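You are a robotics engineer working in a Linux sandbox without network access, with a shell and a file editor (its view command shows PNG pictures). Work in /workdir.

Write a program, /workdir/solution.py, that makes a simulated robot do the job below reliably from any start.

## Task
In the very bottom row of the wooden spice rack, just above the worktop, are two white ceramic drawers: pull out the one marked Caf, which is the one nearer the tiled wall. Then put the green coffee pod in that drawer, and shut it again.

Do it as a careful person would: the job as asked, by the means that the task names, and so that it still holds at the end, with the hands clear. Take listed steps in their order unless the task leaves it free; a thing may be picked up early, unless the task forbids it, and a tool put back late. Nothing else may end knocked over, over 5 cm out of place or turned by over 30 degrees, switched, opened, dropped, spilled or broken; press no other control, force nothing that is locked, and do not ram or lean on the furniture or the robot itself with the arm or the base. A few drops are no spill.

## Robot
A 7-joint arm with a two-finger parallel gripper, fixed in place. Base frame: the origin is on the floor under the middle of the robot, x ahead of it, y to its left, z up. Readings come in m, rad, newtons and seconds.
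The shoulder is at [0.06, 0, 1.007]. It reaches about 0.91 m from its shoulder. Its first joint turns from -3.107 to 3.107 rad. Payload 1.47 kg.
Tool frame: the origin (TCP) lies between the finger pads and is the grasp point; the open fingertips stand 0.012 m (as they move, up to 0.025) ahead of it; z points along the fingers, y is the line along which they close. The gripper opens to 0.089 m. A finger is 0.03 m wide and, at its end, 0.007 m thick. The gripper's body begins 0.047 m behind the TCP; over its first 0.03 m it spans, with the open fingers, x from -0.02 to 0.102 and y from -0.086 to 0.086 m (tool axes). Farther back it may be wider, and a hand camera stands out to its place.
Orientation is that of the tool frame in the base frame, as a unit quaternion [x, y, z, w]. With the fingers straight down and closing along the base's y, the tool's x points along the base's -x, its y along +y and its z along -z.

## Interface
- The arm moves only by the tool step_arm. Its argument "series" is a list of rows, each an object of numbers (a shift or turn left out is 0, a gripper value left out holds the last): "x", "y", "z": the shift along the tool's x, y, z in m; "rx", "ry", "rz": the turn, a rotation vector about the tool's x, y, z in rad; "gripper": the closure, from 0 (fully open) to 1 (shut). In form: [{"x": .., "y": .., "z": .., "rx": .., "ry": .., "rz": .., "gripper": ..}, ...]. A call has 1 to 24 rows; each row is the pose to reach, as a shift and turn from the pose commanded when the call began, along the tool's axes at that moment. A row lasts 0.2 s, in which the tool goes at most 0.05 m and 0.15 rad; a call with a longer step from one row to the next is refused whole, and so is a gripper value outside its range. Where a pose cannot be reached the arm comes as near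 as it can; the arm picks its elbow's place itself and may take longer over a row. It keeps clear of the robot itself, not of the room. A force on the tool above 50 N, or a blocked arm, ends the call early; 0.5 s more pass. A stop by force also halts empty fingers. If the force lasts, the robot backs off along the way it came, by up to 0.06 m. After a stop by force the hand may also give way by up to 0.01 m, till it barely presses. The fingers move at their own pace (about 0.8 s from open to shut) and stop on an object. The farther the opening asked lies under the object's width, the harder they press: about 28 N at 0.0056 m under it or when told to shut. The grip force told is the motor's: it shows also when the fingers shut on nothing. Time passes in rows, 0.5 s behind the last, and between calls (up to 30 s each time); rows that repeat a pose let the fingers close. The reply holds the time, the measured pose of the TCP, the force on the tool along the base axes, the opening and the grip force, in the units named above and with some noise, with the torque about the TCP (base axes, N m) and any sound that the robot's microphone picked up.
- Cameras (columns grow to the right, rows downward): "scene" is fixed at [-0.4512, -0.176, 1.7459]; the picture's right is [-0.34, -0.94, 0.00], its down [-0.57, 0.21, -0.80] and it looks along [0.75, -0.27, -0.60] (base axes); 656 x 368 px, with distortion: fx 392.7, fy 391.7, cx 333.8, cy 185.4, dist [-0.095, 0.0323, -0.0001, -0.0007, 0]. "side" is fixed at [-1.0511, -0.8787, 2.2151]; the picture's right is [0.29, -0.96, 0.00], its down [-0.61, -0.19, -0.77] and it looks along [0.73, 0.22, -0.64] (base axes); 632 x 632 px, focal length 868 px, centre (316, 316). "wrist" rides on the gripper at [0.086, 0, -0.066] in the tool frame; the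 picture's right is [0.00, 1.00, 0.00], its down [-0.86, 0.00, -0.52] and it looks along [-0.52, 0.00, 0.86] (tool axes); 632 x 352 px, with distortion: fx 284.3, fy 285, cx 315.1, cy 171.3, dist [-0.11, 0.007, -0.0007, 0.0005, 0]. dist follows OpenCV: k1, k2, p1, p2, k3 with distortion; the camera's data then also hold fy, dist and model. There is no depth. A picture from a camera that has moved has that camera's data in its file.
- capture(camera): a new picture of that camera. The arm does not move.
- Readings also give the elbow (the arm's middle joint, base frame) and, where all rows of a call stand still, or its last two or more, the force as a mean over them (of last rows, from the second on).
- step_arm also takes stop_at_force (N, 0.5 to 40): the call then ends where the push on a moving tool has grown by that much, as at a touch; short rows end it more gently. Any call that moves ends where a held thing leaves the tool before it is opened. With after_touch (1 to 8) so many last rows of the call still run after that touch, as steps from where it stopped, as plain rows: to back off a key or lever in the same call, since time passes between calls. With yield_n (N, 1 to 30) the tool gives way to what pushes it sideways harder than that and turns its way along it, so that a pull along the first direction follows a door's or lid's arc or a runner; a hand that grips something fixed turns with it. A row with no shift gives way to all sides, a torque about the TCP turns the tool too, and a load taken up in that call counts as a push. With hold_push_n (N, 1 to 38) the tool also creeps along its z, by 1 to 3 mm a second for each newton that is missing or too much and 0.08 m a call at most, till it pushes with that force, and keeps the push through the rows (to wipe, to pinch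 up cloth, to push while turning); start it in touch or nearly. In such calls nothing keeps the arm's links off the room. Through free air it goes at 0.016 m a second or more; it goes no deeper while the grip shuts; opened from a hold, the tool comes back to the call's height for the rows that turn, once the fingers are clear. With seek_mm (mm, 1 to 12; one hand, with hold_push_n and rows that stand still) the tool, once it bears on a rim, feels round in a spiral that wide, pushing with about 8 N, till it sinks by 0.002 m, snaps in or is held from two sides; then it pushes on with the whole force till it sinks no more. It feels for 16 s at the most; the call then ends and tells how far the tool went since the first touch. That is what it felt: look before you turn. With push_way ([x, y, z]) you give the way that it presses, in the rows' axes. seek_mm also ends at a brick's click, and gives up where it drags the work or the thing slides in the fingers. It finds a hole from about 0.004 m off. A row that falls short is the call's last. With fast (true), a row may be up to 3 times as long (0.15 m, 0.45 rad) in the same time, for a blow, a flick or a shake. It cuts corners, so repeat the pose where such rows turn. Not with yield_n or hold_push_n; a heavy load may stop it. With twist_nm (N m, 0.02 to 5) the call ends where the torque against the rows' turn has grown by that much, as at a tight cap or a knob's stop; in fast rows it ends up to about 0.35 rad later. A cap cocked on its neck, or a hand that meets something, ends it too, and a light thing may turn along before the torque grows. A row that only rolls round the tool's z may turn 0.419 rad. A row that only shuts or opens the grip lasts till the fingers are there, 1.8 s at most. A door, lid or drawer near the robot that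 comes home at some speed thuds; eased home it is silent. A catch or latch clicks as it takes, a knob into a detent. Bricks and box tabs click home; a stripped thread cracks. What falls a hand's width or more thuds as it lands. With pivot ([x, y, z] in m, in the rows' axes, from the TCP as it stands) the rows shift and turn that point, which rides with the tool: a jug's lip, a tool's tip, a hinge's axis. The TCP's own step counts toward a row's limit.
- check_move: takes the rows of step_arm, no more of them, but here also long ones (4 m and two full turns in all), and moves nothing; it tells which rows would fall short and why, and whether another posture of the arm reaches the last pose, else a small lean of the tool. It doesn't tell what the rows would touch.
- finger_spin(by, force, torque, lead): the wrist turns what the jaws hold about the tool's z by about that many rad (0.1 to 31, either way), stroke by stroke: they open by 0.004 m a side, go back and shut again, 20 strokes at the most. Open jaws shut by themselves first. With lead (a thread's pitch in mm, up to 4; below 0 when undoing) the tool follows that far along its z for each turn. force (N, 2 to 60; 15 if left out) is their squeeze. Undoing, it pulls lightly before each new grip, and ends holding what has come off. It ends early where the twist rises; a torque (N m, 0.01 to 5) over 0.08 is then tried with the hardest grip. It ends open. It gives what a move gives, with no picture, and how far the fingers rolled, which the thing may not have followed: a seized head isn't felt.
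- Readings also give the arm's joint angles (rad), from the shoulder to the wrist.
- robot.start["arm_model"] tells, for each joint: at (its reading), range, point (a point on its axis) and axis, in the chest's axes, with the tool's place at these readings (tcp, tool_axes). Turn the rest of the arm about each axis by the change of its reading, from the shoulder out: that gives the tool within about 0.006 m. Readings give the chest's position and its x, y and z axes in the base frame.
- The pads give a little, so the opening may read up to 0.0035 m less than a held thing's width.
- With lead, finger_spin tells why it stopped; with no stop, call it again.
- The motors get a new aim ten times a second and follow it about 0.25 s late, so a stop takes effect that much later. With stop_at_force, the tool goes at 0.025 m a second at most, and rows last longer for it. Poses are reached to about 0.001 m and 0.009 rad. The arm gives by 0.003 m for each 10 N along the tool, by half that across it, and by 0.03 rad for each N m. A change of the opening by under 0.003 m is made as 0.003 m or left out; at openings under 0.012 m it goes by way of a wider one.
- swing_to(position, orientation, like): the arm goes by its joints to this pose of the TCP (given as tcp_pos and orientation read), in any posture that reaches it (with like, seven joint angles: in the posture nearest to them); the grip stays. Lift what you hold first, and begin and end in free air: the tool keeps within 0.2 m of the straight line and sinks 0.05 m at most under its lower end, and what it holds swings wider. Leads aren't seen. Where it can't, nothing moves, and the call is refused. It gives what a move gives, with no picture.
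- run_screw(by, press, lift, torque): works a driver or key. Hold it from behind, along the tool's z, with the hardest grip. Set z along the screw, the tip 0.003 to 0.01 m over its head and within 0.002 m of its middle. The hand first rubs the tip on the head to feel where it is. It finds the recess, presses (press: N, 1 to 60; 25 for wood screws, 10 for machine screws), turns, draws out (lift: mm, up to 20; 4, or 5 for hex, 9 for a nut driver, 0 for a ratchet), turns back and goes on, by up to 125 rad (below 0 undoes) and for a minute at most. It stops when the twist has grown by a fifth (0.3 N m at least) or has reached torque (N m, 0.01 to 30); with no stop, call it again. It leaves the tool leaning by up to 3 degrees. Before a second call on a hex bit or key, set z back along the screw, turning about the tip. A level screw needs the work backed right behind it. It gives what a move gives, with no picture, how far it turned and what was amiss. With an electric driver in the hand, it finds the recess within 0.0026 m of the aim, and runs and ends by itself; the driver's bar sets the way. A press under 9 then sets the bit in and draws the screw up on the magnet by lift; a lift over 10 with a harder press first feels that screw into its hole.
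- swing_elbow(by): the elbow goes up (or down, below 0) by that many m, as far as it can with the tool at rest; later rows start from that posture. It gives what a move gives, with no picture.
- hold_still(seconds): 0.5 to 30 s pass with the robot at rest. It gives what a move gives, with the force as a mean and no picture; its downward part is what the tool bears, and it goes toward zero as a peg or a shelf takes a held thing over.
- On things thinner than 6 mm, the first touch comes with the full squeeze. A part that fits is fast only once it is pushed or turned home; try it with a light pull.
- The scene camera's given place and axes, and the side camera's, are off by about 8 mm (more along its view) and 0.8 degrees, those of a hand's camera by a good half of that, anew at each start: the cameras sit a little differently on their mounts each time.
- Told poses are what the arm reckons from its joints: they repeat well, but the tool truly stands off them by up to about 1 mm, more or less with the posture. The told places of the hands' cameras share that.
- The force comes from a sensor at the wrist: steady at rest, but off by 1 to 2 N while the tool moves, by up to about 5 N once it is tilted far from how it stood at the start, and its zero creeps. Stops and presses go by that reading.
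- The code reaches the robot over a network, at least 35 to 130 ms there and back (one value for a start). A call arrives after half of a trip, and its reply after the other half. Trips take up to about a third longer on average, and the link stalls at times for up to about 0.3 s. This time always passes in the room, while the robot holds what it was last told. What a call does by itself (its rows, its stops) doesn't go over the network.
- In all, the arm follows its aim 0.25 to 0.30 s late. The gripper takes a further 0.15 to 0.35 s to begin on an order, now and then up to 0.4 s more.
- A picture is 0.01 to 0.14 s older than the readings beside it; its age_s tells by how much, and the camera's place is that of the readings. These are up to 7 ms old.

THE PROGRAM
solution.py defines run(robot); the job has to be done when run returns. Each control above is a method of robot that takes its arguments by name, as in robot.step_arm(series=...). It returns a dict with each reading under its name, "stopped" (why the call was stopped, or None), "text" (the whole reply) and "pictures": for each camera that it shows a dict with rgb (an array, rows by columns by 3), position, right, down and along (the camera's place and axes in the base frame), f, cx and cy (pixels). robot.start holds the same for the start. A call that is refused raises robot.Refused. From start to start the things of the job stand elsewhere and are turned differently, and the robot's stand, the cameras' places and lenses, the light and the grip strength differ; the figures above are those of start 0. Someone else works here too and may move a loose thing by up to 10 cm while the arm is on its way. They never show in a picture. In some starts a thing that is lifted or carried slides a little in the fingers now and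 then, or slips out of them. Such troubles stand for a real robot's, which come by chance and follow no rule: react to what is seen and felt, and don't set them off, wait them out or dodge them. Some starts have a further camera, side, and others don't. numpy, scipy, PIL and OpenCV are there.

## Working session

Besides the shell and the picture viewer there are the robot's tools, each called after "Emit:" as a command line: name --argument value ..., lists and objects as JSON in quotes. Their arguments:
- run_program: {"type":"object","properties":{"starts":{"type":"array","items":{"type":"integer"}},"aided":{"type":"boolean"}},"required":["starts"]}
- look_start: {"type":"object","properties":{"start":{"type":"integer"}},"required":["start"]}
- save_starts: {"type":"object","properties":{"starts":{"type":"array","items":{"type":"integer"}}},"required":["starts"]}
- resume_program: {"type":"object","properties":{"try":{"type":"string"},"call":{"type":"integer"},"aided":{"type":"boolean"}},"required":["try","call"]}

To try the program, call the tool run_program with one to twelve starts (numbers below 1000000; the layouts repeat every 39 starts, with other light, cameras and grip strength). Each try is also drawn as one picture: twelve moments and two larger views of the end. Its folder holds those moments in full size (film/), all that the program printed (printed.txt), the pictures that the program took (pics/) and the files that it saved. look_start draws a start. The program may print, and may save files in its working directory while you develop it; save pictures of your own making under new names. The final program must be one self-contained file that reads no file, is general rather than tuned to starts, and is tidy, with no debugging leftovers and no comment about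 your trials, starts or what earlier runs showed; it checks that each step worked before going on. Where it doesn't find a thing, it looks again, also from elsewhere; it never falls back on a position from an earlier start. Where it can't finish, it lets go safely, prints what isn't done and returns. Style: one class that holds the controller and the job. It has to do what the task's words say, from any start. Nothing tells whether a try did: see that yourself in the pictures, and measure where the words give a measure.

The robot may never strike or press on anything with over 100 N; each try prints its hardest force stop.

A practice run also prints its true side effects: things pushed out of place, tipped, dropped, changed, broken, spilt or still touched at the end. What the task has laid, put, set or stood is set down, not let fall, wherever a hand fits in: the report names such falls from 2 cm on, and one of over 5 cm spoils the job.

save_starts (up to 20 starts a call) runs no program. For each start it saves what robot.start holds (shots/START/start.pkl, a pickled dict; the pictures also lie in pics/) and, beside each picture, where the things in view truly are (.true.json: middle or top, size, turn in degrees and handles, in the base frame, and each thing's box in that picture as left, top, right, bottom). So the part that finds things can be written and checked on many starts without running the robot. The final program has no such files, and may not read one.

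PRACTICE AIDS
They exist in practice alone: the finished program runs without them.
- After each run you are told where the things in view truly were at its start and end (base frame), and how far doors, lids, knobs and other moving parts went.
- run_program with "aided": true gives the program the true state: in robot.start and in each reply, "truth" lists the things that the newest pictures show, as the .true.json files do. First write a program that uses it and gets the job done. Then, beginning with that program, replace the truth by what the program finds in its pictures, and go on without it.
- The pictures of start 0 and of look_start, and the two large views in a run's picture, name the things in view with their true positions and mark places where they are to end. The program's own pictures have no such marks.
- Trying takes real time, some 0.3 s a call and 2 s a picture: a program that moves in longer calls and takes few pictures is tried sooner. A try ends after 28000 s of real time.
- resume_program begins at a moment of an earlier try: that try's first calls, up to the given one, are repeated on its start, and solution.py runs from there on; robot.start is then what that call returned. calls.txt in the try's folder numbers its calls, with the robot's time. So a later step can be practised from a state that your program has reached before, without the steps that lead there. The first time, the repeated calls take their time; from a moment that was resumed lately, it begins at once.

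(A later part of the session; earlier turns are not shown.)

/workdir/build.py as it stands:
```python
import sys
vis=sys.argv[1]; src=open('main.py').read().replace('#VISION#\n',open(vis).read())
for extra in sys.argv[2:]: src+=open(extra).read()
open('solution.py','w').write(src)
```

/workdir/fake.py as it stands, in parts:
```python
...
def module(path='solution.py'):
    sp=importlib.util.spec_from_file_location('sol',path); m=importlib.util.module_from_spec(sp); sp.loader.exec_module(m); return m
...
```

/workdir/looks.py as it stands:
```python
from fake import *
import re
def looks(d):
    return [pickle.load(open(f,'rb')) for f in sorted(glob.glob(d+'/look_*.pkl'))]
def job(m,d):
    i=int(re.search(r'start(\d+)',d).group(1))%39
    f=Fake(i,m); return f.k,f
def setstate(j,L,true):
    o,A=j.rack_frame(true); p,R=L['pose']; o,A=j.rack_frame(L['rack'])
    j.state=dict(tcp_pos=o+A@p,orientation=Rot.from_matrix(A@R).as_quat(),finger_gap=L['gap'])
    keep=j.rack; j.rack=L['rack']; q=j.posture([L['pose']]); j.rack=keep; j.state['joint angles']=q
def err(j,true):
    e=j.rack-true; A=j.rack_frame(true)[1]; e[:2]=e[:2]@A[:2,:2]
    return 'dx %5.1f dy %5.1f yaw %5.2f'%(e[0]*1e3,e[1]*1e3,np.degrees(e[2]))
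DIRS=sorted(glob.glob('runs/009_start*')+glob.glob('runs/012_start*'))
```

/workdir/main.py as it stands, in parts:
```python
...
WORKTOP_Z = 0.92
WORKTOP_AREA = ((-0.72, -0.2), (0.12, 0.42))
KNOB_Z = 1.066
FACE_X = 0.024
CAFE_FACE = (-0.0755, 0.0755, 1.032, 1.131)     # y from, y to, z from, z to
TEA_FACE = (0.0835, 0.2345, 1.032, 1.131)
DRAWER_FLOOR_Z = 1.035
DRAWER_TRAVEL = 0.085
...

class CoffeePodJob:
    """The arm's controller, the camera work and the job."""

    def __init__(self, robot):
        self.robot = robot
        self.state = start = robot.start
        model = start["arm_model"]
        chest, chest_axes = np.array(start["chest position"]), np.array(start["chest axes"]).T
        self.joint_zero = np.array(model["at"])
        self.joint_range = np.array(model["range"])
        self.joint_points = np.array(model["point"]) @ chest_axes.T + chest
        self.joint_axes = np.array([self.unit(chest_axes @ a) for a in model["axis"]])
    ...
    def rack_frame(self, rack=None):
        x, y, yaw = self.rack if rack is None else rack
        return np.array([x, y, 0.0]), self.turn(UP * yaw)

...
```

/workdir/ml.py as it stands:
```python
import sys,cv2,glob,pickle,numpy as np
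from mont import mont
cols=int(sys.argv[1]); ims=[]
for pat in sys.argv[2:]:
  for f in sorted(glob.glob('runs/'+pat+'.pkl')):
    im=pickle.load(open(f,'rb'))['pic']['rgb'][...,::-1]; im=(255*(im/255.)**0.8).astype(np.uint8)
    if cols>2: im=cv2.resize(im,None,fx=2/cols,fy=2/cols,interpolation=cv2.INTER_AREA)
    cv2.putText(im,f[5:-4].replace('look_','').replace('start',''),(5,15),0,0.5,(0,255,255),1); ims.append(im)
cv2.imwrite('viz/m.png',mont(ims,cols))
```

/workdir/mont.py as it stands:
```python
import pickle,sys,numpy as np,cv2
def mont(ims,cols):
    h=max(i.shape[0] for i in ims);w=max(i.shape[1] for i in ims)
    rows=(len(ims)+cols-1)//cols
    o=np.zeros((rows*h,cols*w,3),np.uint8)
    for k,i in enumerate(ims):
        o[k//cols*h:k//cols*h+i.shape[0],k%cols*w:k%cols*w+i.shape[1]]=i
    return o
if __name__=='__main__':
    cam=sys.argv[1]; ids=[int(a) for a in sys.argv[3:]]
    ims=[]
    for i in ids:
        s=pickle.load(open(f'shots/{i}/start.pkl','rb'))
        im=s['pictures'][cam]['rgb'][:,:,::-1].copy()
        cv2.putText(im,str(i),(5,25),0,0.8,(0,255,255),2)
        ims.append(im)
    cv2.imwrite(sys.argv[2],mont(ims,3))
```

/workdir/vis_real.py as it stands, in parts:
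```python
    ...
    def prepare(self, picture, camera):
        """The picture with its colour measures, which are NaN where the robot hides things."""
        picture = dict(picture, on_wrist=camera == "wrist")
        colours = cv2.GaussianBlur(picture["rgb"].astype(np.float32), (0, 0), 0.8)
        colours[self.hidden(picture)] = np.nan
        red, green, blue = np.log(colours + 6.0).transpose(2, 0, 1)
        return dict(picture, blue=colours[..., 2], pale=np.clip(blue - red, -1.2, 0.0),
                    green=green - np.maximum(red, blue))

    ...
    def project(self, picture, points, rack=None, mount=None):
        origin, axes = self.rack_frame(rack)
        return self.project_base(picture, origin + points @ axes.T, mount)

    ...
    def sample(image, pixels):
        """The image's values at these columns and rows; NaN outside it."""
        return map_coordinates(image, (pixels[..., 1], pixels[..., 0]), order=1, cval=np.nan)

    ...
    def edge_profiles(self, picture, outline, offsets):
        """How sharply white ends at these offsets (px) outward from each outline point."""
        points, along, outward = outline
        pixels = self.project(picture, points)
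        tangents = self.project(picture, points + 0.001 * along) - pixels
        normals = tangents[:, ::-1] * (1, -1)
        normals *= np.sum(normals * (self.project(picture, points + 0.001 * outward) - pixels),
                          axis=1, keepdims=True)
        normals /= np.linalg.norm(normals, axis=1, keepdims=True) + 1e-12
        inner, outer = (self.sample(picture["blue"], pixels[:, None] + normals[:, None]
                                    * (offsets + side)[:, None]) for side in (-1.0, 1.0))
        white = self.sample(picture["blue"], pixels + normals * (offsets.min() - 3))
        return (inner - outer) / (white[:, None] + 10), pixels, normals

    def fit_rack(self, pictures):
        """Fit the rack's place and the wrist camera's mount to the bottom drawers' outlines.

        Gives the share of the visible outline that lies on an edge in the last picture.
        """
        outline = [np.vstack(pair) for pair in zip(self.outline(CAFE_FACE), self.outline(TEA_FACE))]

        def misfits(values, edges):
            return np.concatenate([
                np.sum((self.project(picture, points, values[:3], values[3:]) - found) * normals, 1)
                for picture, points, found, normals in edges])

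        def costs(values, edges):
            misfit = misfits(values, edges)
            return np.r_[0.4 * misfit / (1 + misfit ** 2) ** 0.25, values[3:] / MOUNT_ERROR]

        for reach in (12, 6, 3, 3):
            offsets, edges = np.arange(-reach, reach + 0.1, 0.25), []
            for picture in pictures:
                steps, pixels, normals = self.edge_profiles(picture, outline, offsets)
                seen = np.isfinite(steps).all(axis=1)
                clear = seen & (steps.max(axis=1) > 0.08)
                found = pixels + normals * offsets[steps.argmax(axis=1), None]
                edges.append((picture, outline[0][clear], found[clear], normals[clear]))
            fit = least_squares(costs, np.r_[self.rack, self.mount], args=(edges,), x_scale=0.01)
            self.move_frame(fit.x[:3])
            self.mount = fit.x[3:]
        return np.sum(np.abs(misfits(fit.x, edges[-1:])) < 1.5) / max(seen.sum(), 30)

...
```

```bash
cd /workdir; python3 - <<'EOF'
def rep(a,b):
    global s
    assert s.count(a)==1,(s.count(a),a)
    s=s.replace(a,b)
s=open('main.py').read()
rep("CAFE_FACE = (-0.0755, 0.0755, 1.032, 1.131)     #","CAFE_FACE = (-0.075, 0.0765, 1.032, 1.1295)     #")
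rep("TEA_FACE = (0.0835, 0.2345, 1.032, 1.131)","TEA_FACE = (0.0845, 0.235, 1.032, 1.1295)")
rep("WORKTOP_AREA = ((-0.72, -0.2), (0.12, 0.42))","WORKTOP_AREA = ((-0.7, -0.22), (0.12, 0.42))")
open('main.py','w').write(s)
s=open('vis_real.py').read()
rep('''        white = self.sample(picture["blue"], pixels + normals * (offsets.min() - 3))
        return (inner - outer) / (white[:, None] + 10), pixels, normals''','''        return inner - outer, pixels, normals''')
rep('''clear = seen & (steps.max(axis=1) > 0.08)''','''clear = seen & (steps.max(axis=1) > 0.04 * np.nanpercentile(picture["blue"], 90))''')
s+='''    def drawer_travel(self, picture):
        """The travel at which the Café drawer's outline lies best on the picture's edges."""
        travels, sharpness = np.arange(-0.01, DRAWER_TRAVEL + 0.01, 0.0005), []
        for travel in travels:
            outline = self.outline(CAFE_FACE, travel)
            steps = self.edge_profiles(picture, outline, np.array([-1.0, 0.0, 1.0]))[0].mean(axis=1)
            steps = steps[np.isfinite(steps)]
            sharpness.append(np.sum(np.sign(steps) * np.abs(steps) ** 0.5) / max(len(steps), 20))
        self.dbg = travels, np.array(sharpness)
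        return travels[np.argmax(sharpness)]

    # ----------------------------------------------------------- seeing the pod

    def plan_view(self, picture, measure, area, height):
        """A colour measure as a map of a level plane, and each cell's x and y."""
        (low_x, low_y), (high_x, high_y) = area
        cells = np.stack(np.meshgrid(np.arange(low_x, high_x, CELL), np.arange(low_y, high_y, CELL),
                                     [height]), axis=-1)[:, :, 0]
        return self.sample(picture[measure], self.project(picture, cells)), cells[..., :2]

    @staticmethod
    def ring_mean(image, inner, outer):
        """Means of a map over rings of these radii; NaN where most of a ring is unseen."""
        span = np.arange(-int(outer / CELL), int(outer / CELL) + 1) * CELL
        radius = np.hypot(span[:, None], span)
        ring = ((radius >= inner) & (radius <= outer)).astype(np.float32)
        total, seen = (cv2.filter2D(layer.astype(np.float32), -1, ring / ring.sum(),
                                    borderType=cv2.BORDER_CONSTANT)
                       for layer in (np.nan_to_num(image), np.isfinite(image)))
        return np.where(seen > 0.3, total / np.maximum(seen, 0.3), np.nan)

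    def spot_pod(self, picture, area=WORKTOP_AREA, floor=WORKTOP_Z):
        """The x and y of a green spot of the pod's size on that floor, or None."""
        wider = np.add(area, [[-0.05], [0.05]])
        green, cells = self.plan_view(picture, "green", wider, floor + 0.011)
        disc, ring = self.ring_mean(green, 0.0, 0.016), self.ring_mean(green, 0.03, 0.045)
        inside = np.all((cells >= area[0]) & (cells <= area[1]), axis=2) & np.isfinite(green)
        scores = np.nan_to_num(np.minimum(disc - ring, disc + 0.02)) * inside
        best = np.unravel_index(scores.argmax(), scores.shape)
        self.dbg = scores, cells, disc[best], ring[best]
        if scores[best] < 0.0:
            return None
        near = np.linalg.norm(cells - cells[best], axis=2) < 0.03
        return cells[near & (green > (disc[best] + ring[best]) / 2)].mean(axis=0)

'''
open('vis_real.py','w').write(s)
s=open('main.py').read()
rep("\n\n\nclass CoffeePodJob","\nCELL = 0.002                    # of the maps that are made from pictures\n\n\nclass CoffeePodJob")
open('main.py','w').write(s)
EOF
python3 build.py vis_real.py; cat > t20.py <<'EOF'
from looks import *
m=module()
for d in DIRS[1:]:
    j,f=job(m,d); L=looks(d); true=L[0]['rack'].copy(); j.rack=true.copy(); P=[]
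    for l in [l for l in L if l['tag']=='survey']:
        setstate(j,l,true); P.append(j.prepare(l['pic'],'wrist'))
    q=j.fit_rack(P); print(d,'%.2f'%q,err(j,true)); o,A=j.rack_frame(); out=[]
    for l in L:
        setstate(j,l,true); p=j.prepare(l['pic'],'wrist')
        if l['tag']=='travel':
            t=j.drawer_travel(p); T,S=j.dbg; now=[x for x in l['truth'] if 'Caf' in x['name'] and 'now' in x][0]['now']
            out.append('T%.1f/%.0f(%.1f %.1f)'%(t*1e3,now*1e3,S.max(),S[abs(T-t)>.008].max()))
        elif l['tag'] in ('over','hover','at','lookin'):
            tp=[x for x in l['truth'] if 'pod' in x['name']][0]; tp=(tp['centre']-o)@A
            a=(((-.055,-.07),(.05,.07)),1.035) if l['tag']=='lookin' else ()
            r=j.spot_pod(p,*a); S,C,di,ri=j.dbg; far=np.linalg.norm(C-tp[:2],axis=2)>.035
            out.append('%s %.0f,%.0f(%.2f %.2f|%.2f)'%(l['tag'],*((r-tp[:2])*1e3),di,ri,S[far].max()))
    print('    ',' '.join(out))
EOF
python3 t20.py
```

```text
runs/009_start24 0.91 dx   2.8 dy  -0.5 yaw  0.10
     over 17,-7(0.02 -0.07|0.04) T0.0/0(5.3 1.0) T84.5/85(3.6 0.8) over 17,-6(0.05 -0.07|0.04) hover 6,3(0.09 -0.10|0.02) at 6,-2(0.18 -0.24|0.02) over 72,-222(0.02 -0.26|0.04) hover 5,4(0.11 -0.18|0.04) at 14,10(0.09 -0.11|0.03) lookin 3,-5(0.05 -0.02|0.02) T85.0/85(3.6 0.9) T0.5/-0(4.9 1.0)
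runs/009_start8 0.87 dx   0.2 dy   1.3 yaw  0.41
     over 0,3(0.04 -0.41|0.02) hover -139,-188(0.07 -0.20|0.09) at 2,1(0.14 -0.38|0.00) over 1,3(0.08 -0.43|0.02) T-0.5/0(6.1 1.5) T85.0/85(5.0 1.5) over 1,4(0.07 -0.41|0.02) hover 0,2(0.10 -0.40|0.09) at -99,-242(0.09 -0.10|0.11) lookin -0,1(0.10 -0.13|0.00)
runs/012_start0 1.00 dx  -1.1 dy   0.9 yaw  0.08
     over -0,2(0.18 -0.30|0.01) T-1.0/0(5.6 1.3) T83.5/85(3.5 1.0) over -0,2(0.18 -0.30|0.01) hover 0,2(0.20 -0.26|0.02) at 7,4(0.15 -0.13|0.02) lookin -1,1(0.17 -0.09|0.00) T84.0/85(3.9 0.9) T-1.0/-0(5.6 1.2)
runs/012_start1 0.92 dx   0.9 dy  -0.1 yaw  0.08
     over 1,1(0.09 -0.32|0.02) T0.0/0(4.8 1.2) T85.0/85(4.0 1.2) over 1,2(0.11 -0.32|0.02) hover 0,0(0.16 -0.32|0.14) at 5,3(0.15 -0.24|0.00) lookin 0,0(0.14 -0.07|0.01) T84.5/85(4.2 0.8) T-0.5/-0(4.5 1.5)
runs/012_start19 0.95 dx  -0.1 dy   1.8 yaw  0.12
     over 0,1(0.19 -0.31|0.02) T0.0/0(6.5 1.3) T85.0/85(5.2 0.5) over 0,1(0.18 -0.31|0.02) hover 0,1(0.18 -0.29|0.15) at 9,4(0.14 -0.20|0.02) lookin 1,2(0.16 -0.05|0.00) T85.0/85(5.4 0.6) T-0.5/-0(6.1 1.4)
runs/012_start21 0.93 dx  -1.4 dy   0.1 yaw -0.03
     over -3,1(0.02 -0.43|0.00) T-0.5/0(5.0 1.2) T84.5/85(3.9 1.1) over -3,0(0.04 -0.41|0.00) hover -130,-206(0.11 -0.10|0.13) at -107,-224(0.13 -0.14|0.15) lookin -1,-0(0.08 -0.13|0.00) T84.0/85(4.0 0.9) T-1.0/-0(4.9 1.0)
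runs/012_start29 0.92 dx   0.3 dy  -1.1 yaw  0.14
     over -1,1(0.14 -0.32|0.03) hover 0,-1(0.15 -0.31|0.00) at 3,1(0.18 -0.19|0.00) over 2,-1(0.23 -0.22|0.02) T0.0/0(5.2 0.9) T85.5/85(4.9 1.0) over 1,-1(0.22 -0.22|0.03) hover -0,-0(0.20 -0.21|0.03) at -15,12(0.12 -0.05|0.01) over -0,0(0.20 -0.28|0.03) hover -1,0(0.22 -0.26|0.02) at 2,4(0.16 -0.25|0.00) lookin -1,-1(0.19 -0.04|0.02) T85.5/85(5.0 0.9) T0.0/-0(5.3 0.9)
runs/012_start64 0.93 dx  -0.3 dy  -1.2 yaw  0.20
     over -1,2(0.18 -0.30|0.04) T-0.5/0(5.8 1.0) T84.5/85(4.3 1.3) over -1,2(0.18 -0.30|0.04) hover -1,0(0.22 -0.28|0.03) at 4,2(0.18 -0.25|0.00) lookin 0,0(0.15 -0.07|0.00) T85.0/85(4.6 1.0) T-0.5/0(6.0 0.9)
```

```bash
cd /workdir; ls runs/009_start24/*.pkl runs/012_start29/*.pkl | xargs -n1 basename | tr '\n' ' '; python3 ml.py 3 '009_start24/*over' '009_start24/*hover' '009_start24/*_at' '009_start24/*lookin' '012_start29/*_at' '012_start21/*hover' '012_start21/*at' '009_start8/*hover'; cut -c1-200 runs/009_start24/printed.txt | sed -n 20,48p
```

```text
look_01_survey.pkl look_02_survey.pkl look_03_survey.pkl look_04_over.pkl look_05_travel.pkl look_06_travel.pkl look_07_over.pkl look_08_hover.pkl look_09_at.pkl look_10_over.pkl look_11_hover.pkl look_12_at.pkl look_13_entry.pkl look_14_lookin.pkl look_15_travel.pkl look_16_travel.pkl look_01_survey.pkl look_02_survey.pkl look_03_survey.pkl look_04_over.pkl look_05_hover.pkl look_06_at.pkl look_07_over.pkl look_08_travel.pkl look_09_travel.pkl look_10_over.pkl look_11_hover.pkl look_12_at.pkl look_13_over.pkl look_14_hover.pkl look_15_at.pkl look_16_entry.pkl look_17_lookin.pkl look_18_travel.pkl look_19_travel.pkl ## measure_travel None travel 0.0850
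grip t=60.1 p=[-0.1473  0.0349  1.0653] z=[ 0.87 -0.5   0.  ] F=[ 0.1 -0.2  0.1] gap=0.0888 q=[ 1.   0.4  0.   1.9  2.1  1.  -0.8] ->None mean force: [0.12, 0.14, 0.06]
swing t=65.3 p=[-0.2504  0.2399  1.2506] z=[ 0.   -0.5  -0.87] F=[ 0.1  0.  -0.1] gap=0.0888 q=[ 1.3 -0.3  0.   1.7 -0.3  1.3  0.6] ->True 
   true pod [-0.4292  0.3429  0.932 ] 0
## find_pod [-0.4292  0.3429] travel 0.0850
## plan_grasp (195, 0) travel 0.0850
grip t=68.0 p=[-0.2502  0.24    1.2502] z=[ 0.   -0.5  -0.87] F=[ 0.4 -0.1 -0.1] gap=0.0596 q=[ 1.3 -0.3  0.   1.7 -0.3  1.3  0.6] ->None mean force: [-0.12, 0.27, -0.12]
## plan_grasp (195, 0) travel 0.0850
swing t=69.9 p=[-0.4296  0.3433  1.0307] z=[ 0.  0. -1.] F=[0.3 0.1 0. ] gap=0.0596 q=[ 0.9 -0.6  0.   2.4  0.   1.3  1.4] ->True 
   true pod [-0.4292  0.3429  0.932 ] 0
## inspect_pod [-0.4292  0.3429] travel 0.0850
## plan_grasp (195, 0) travel 0.0850
glide t=72.6 p=[-0.4291  0.3432  0.9859] z=[ 0.  0. -1.] F=[ 0.3  0.3 -0.2] gap=0.0596 q=[ 0.9 -0.5  0.   2.5  0.   1.2  1.4] ->True 
glide t=74.8 p=[-0.4289  0.3433  0.9503] z=[ 0.  0. -1.] F=[0.1 0.1 0.1] gap=0.0596 q=[ 0.9 -0.5  0.   2.6  0.   1.1  1.4] ->True 
   true pod [-0.4426  0.2503  0.932 ] 0
## pod_between_fingers False travel 0.0850
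grip t=76.9 p=[-0.4289  0.3433  0.9505] z=[ 0.  0. -1.] F=[0.1 0.  0. ] gap=0.0596 q=[ 0.9 -0.5  0.   2.6  0.   1.1  1.4] ->None mean force: [-0.07, 0.15, 0.12]
glide t=78.9 p=[-0.4295  0.3429  1.0307] z=[ 0.  0. -1.] F=[ 0.2  0.1 -0.1] gap=0.0596 q=[ 0.9 -0.6  0.   2.4  0.   1.3  1.4] ->True 
## pick None travel 0.0850
grip t=80.1 p=[-0.4295  0.3429  1.0306] z=[ 0.  0. -1.] F=[0.4 0.1 0.1] gap=0.0888 q=[ 0.9 -0.6  0.   2.4  0.   1.3  1.4] ->None mean force: [-0.24, 0.15, -0.11]
swing t=82.0 p=[-0.2497  0.2396  1.2502] z=[ 0.   -0.5  -0.86] F=[ 0.  -0.1  0. ] gap=0.0888 q=[ 1.3 -0.3  0.   1.7 -0.3  1.3  0.6] ->True 
   true pod [-0.4426  0.2503  0.932 ] 0
## find_pod [-0.4426  0.2503] travel 0.0850
## plan_grasp (195, 0) travel 0.0850
grip t=84.7 p=[-0.2502  0.2396  1.2498] z=[ 0.   -0.5  -0.86] F=[ 0.1  0.1 -0.1] gap=0.0596 q=[ 1.3 -0.3  0.   1.7 -0.3  1.3  0.6] ->None mean force: [-0.08, 0.05, -0.13]
## plan_grasp (195, 0) travel 0.0850
swing t=86.6 p=[-0.4433  0.2501  1.0308] z=[ 0.  0. -1.] F=[ 0.3 -0.1  0.2] gap=0.0596 q=[ 0.8 -0.2  0.   2.1  0.   1.3  1.4] ->True 
   true pod [-0.4426  0.2503  0.932 ] 0
## inspect_pod [-0.4426  0.2503] travel 0.0850
```

View /workdir/viz/m.png

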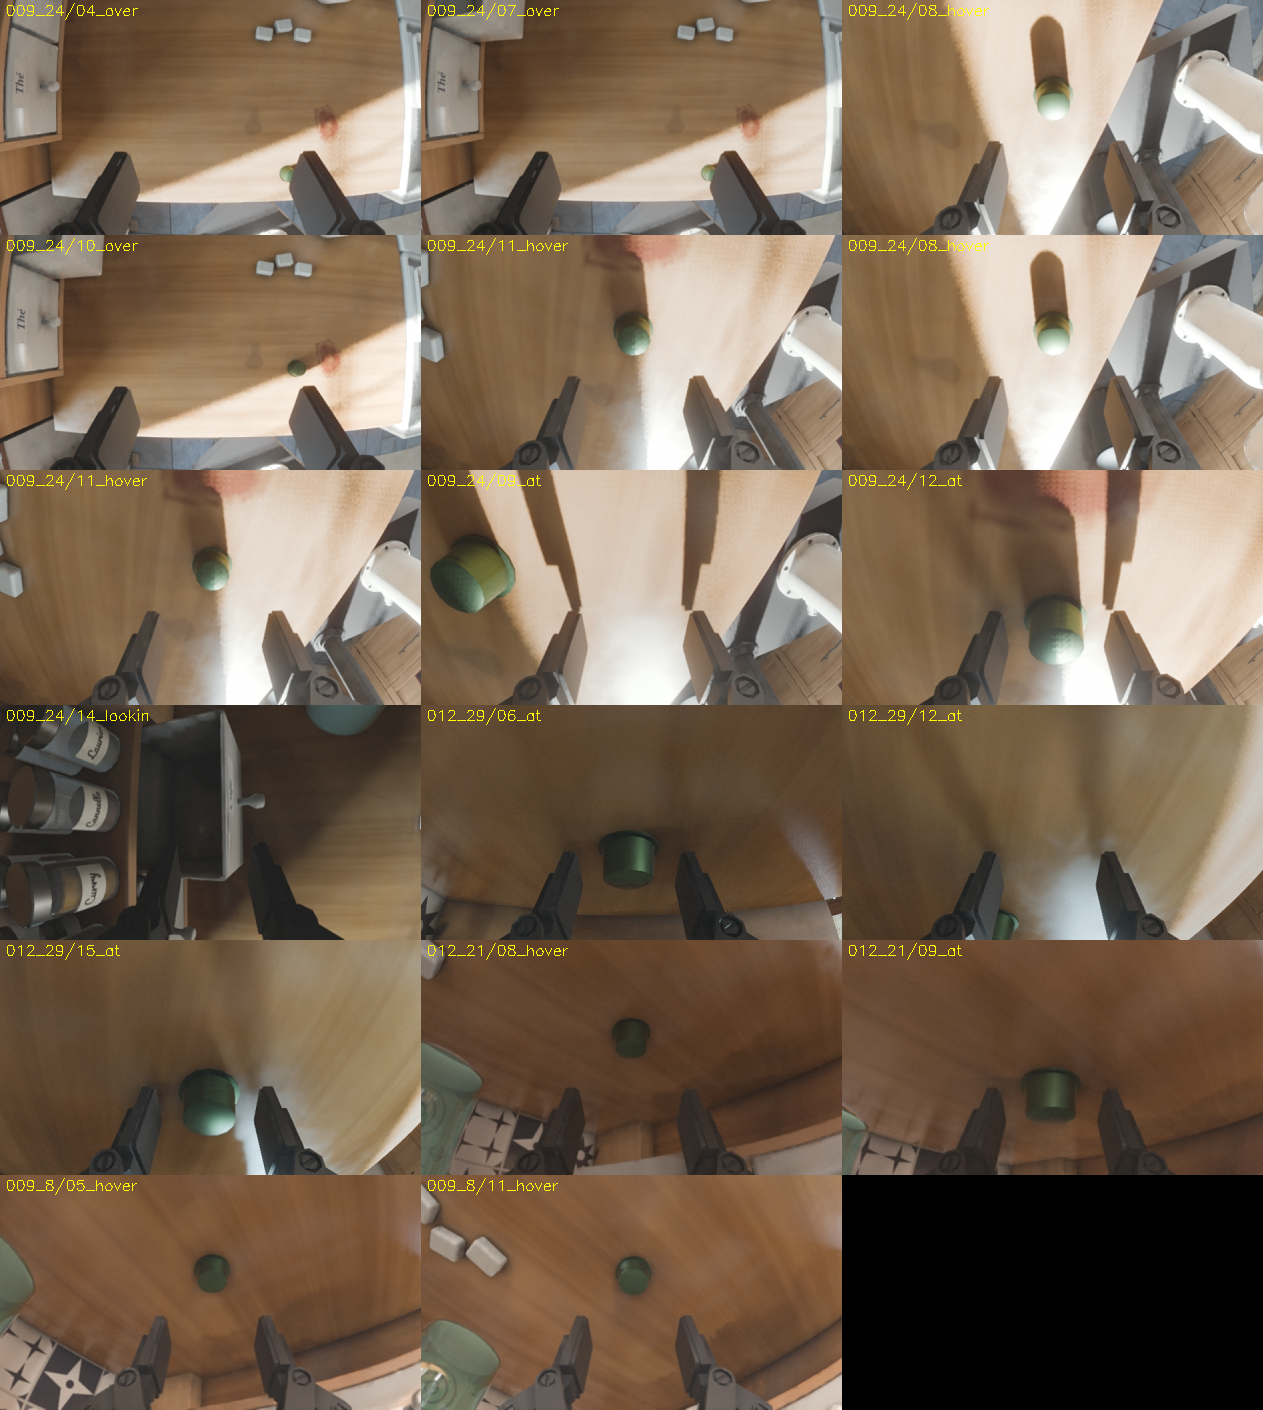

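```bash
cd /workdir; python3 - <<'EOF'
def rep(a,b):
    global s
    assert s.count(a)==1,(s.count(a),a)
    s=s.replace(a,b)
def between(a,b,new):
    global s
    i=s.index(a); j=s.index(b,i) if b else len(s); s=s[:i]+new+s[j:]
s=open('main.py').read()
rep("WORKTOP_AREA = ((-0.7, -0.22), (0.12, 0.42))","WORKTOP_AREA = ((-0.68, -0.115), (0.12, 0.42))     # in front of the bottles and crocks\nDRAWER_AREA = ((-0.055, -0.07), (0.05, 0.07))       # the open drawer's floor")
open('main.py','w').write(s)
s=open('vis_real.py').read()
rep("green=green - np.maximum(red, blue))","green=green - 0.6 * red - 0.4 * blue)")
between("        scores = np.nan_to_num(np.minimum(disc",None,'''        scores = np.nan_to_num(disc - ring) * inside
        best = np.unravel_index(scores.argmax(), scores.shape)
        self.dbg = scores, cells, disc[best], ring[best]
        if scores[best] < 0.0:
            return None
        near = np.linalg.norm(cells - cells[best], axis=2) < 0.035
        spot = near & (self.ring_mean(green, 0.0, 0.003) > ring[best] + 0.4 * scores[best])
        moments = cv2.moments(cv2.convexHull((cells[spot] * 1000).astype(np.float32)))
        return np.array([moments["m10"], moments["m01"]]) / moments["m00"] / 1000

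''')
open('vis_real.py','w').write(s)
EOF
python3 build.py vis_real.py; sed -i "s/'%s %.0f,%.0f(%.2f %.2f|%.2f)'%(l\['tag'\],\*((r-tp\[:2\])\*1e3),di,ri,S\[far\].max())/'%s %.0f,%.0f(%.2f|%.2f)'%(l['tag'],*((r-tp[:2])*1e3),di-ri,S[far].max())/; s/if l\['tag'\]=='travel':/if l['tag']=='xtravel':/" t20.py; python3 t20.py
```

```text
runs/009_start24 0.91 dx   2.8 dy  -0.5 yaw  0.10
     over 15,-8(0.19|0.04) over 16,-8(0.18|0.04) hover -1,0(0.15|0.05) at 3,2(0.25|0.02) over 6,-1(0.16|0.04) hover 2,3(0.18|0.05) at 2,3(0.13|0.02) lookin 3,-4(0.05|0.03)
runs/009_start8 0.87 dx   0.2 dy   1.3 yaw  0.41
     over 1,3(0.21|0.07) hover 0,1(0.23|0.02) at 2,1(0.27|0.02) over 1,3(0.24|0.07) over 1,3(0.24|0.07) hover 0,2(0.25|0.04) at 2,-1(0.22|0.06) lookin 0,1(0.21|0.02)
runs/012_start0 1.00 dx  -1.1 dy   0.9 yaw  0.08
     over 0,2(0.24|0.05) over -0,2(0.24|0.05) hover 1,2(0.26|0.05) at 2,2(0.22|0.03) lookin -1,2(0.22|0.03)
runs/012_start1 0.92 dx   0.9 dy  -0.1 yaw  0.08
     over 0,1(0.20|0.06) over 1,1(0.21|0.06) hover 0,1(0.26|0.05) at 2,2(0.22|0.06) lookin 0,0(0.19|0.02)
runs/012_start19 0.95 dx  -0.1 dy   1.8 yaw  0.12
     over -0,1(0.25|0.05) over 0,1(0.25|0.05) hover 1,1(0.27|0.04) at 5,2(0.23|0.05) lookin 1,2(0.20|0.03)
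runs/012_start21 0.93 dx  -1.4 dy   0.1 yaw -0.03
     over -3,1(0.23|0.07) over -3,-0(0.24|0.07) hover -1,-1(0.22|0.05) at 0,-3(0.20|0.09) lookin -1,0(0.21|0.02)
runs/012_start29 0.92 dx   0.3 dy  -1.1 yaw  0.14
     over -0,1(0.21|0.06) hover -1,-0(0.22|0.06) at 4,1(0.21|0.05) over 2,-0(0.25|0.06) over 2,0(0.24|0.06) hover 0,0(0.26|0.04) at -13,12(0.16|0.05) over 1,1(0.25|0.06) hover -1,1(0.28|0.04) at 1,2(0.24|0.02) lookin -0,-1(0.20|0.03)
runs/012_start64 0.93 dx  -0.3 dy  -1.2 yaw  0.20
     over 0,3(0.24|0.06) over -0,3(0.24|0.06) hover -1,1(0.27|0.04) at 1,1(0.24|0.04) lookin -0,0(0.21|0.03)
```

```bash
cd /workdir; for w in "0.56 * red - 0.44" "0.52 * red - 0.48" "0.48 * red - 0.52"; do sed -i "s/green=green - .* \* blue)/green=green - $w * blue)/" vis_real.py; python3 build.py vis_real.py; python3 t20.py | python3 -c "
import sys,re,numpy as np
t=sys.stdin.read(); a=np.array([list(map(float,x)) for x in re.findall(r'(-?\d+),(-?\d+)\(([\d.]+)\|([\d.]+)\)',t)])
print('$w',np.sort(a[:,2])[:6],np.sort(a[:,3])[-6:],np.sort(np.hypot(a[:,0],a[:,1]))[-8:].round())"; done; cat > t21.py <<'EOF'
from looks import *
m=module(); E={}
for d in DIRS[1:]:
    j,f=job(m,d); L=looks(d); true=L[0]['rack'].copy(); P=[]
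    for l in L[:4]:
        j.rack=true.copy(); setstate(j,l,true); P.append(j.prepare(l['pic'],'wrist'))
    out=[]
    for S in ((0,1,2),(0,2),(0,1,2,3),(0,2,3)):
        j.rack=true.copy(); j.mount=np.zeros(6); q=j.fit_rack([P[k] for k in S]); out.append('%.2f '%q+err(j,true))
    print(d[5:].ljust(12),' | '.join(out))
EOF
python3 t21.py
```

```text
0.56 * red - 0.44 [0.04 0.12 0.15 0.16 0.16 0.17] [0.06 0.06 0.06 0.06 0.06 0.07] [ 4.  4.  5.  6.  6. 17. 18. 18.]
0.52 * red - 0.48 [0.04 0.12 0.14 0.16 0.16 0.16] [0.06 0.06 0.06 0.06 0.06 0.06] [ 4.  4.  5.  6.  6. 17. 18. 18.]
0.48 * red - 0.52 [0.04 0.11 0.14 0.14 0.14 0.14] [0.06 0.06 0.06 0.06 0.06 0.06] [ 4.  5.  5.  6.  6. 17. 18. 18.]
009_start24  0.91 dx   2.8 dy  -0.5 yaw  0.10 | 0.95 dx   3.2 dy   0.2 yaw  0.30 | 0.90 dx   2.4 dy  -0.5 yaw  0.23 | 0.96 dx   1.8 dy  -0.5 yaw  0.37
009_start8   0.87 dx   0.2 dy   1.3 yaw  0.41 | 0.87 dx   0.1 dy   0.9 yaw  0.60 | 0.97 dx   0.1 dy   1.4 yaw  0.16 | 0.97 dx   0.1 dy   1.3 yaw  0.18
012_start0   1.00 dx  -1.1 dy   0.9 yaw  0.08 | 1.00 dx  -1.2 dy   1.0 yaw  0.02 | 0.96 dx  -1.4 dy   1.1 yaw -0.05 | 0.96 dx  -1.6 dy   0.9 yaw -0.12
012_start1   0.92 dx   0.9 dy  -0.1 yaw  0.08 | 0.96 dx  -1.1 dy  -1.2 yaw -0.22 | 0.95 dx   1.0 dy  -0.2 yaw  0.20 | 0.95 dx   0.9 dy  -0.6 yaw  0.14
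012_start19  0.95 dx  -0.1 dy   1.8 yaw  0.12 | 0.93 dx  -0.3 dy   1.8 yaw  0.14 | 0.94 dx  -0.1 dy   1.8 yaw  0.21 | 0.94 dx  -0.4 dy   1.6 yaw  0.21
012_start21  0.93 dx  -1.4 dy   0.1 yaw -0.03 | 0.93 dx  -1.8 dy  -0.2 yaw -0.37 | 0.94 dx  -1.4 dy   0.1 yaw  0.10 | 0.96 dx  -1.3 dy  -0.2 yaw -0.06
012_start29  0.92 dx   0.3 dy  -1.1 yaw  0.14 | 0.93 dx  -0.4 dy  -1.8 yaw  0.17 | 0.96 dx   0.1 dy  -0.9 yaw  0.01 | 0.96 dx   0.1 dy  -1.1 yaw -0.08
012_start64  0.93 dx  -0.3 dy  -1.2 yaw  0.20 | 0.92 dx   0.6 dy  -1.2 yaw  0.59 | 0.94 dx  -0.6 dy  -1.0 yaw  0.12 | 0.94 dx  -0.9 dy  -1.3 yaw  0.16
```

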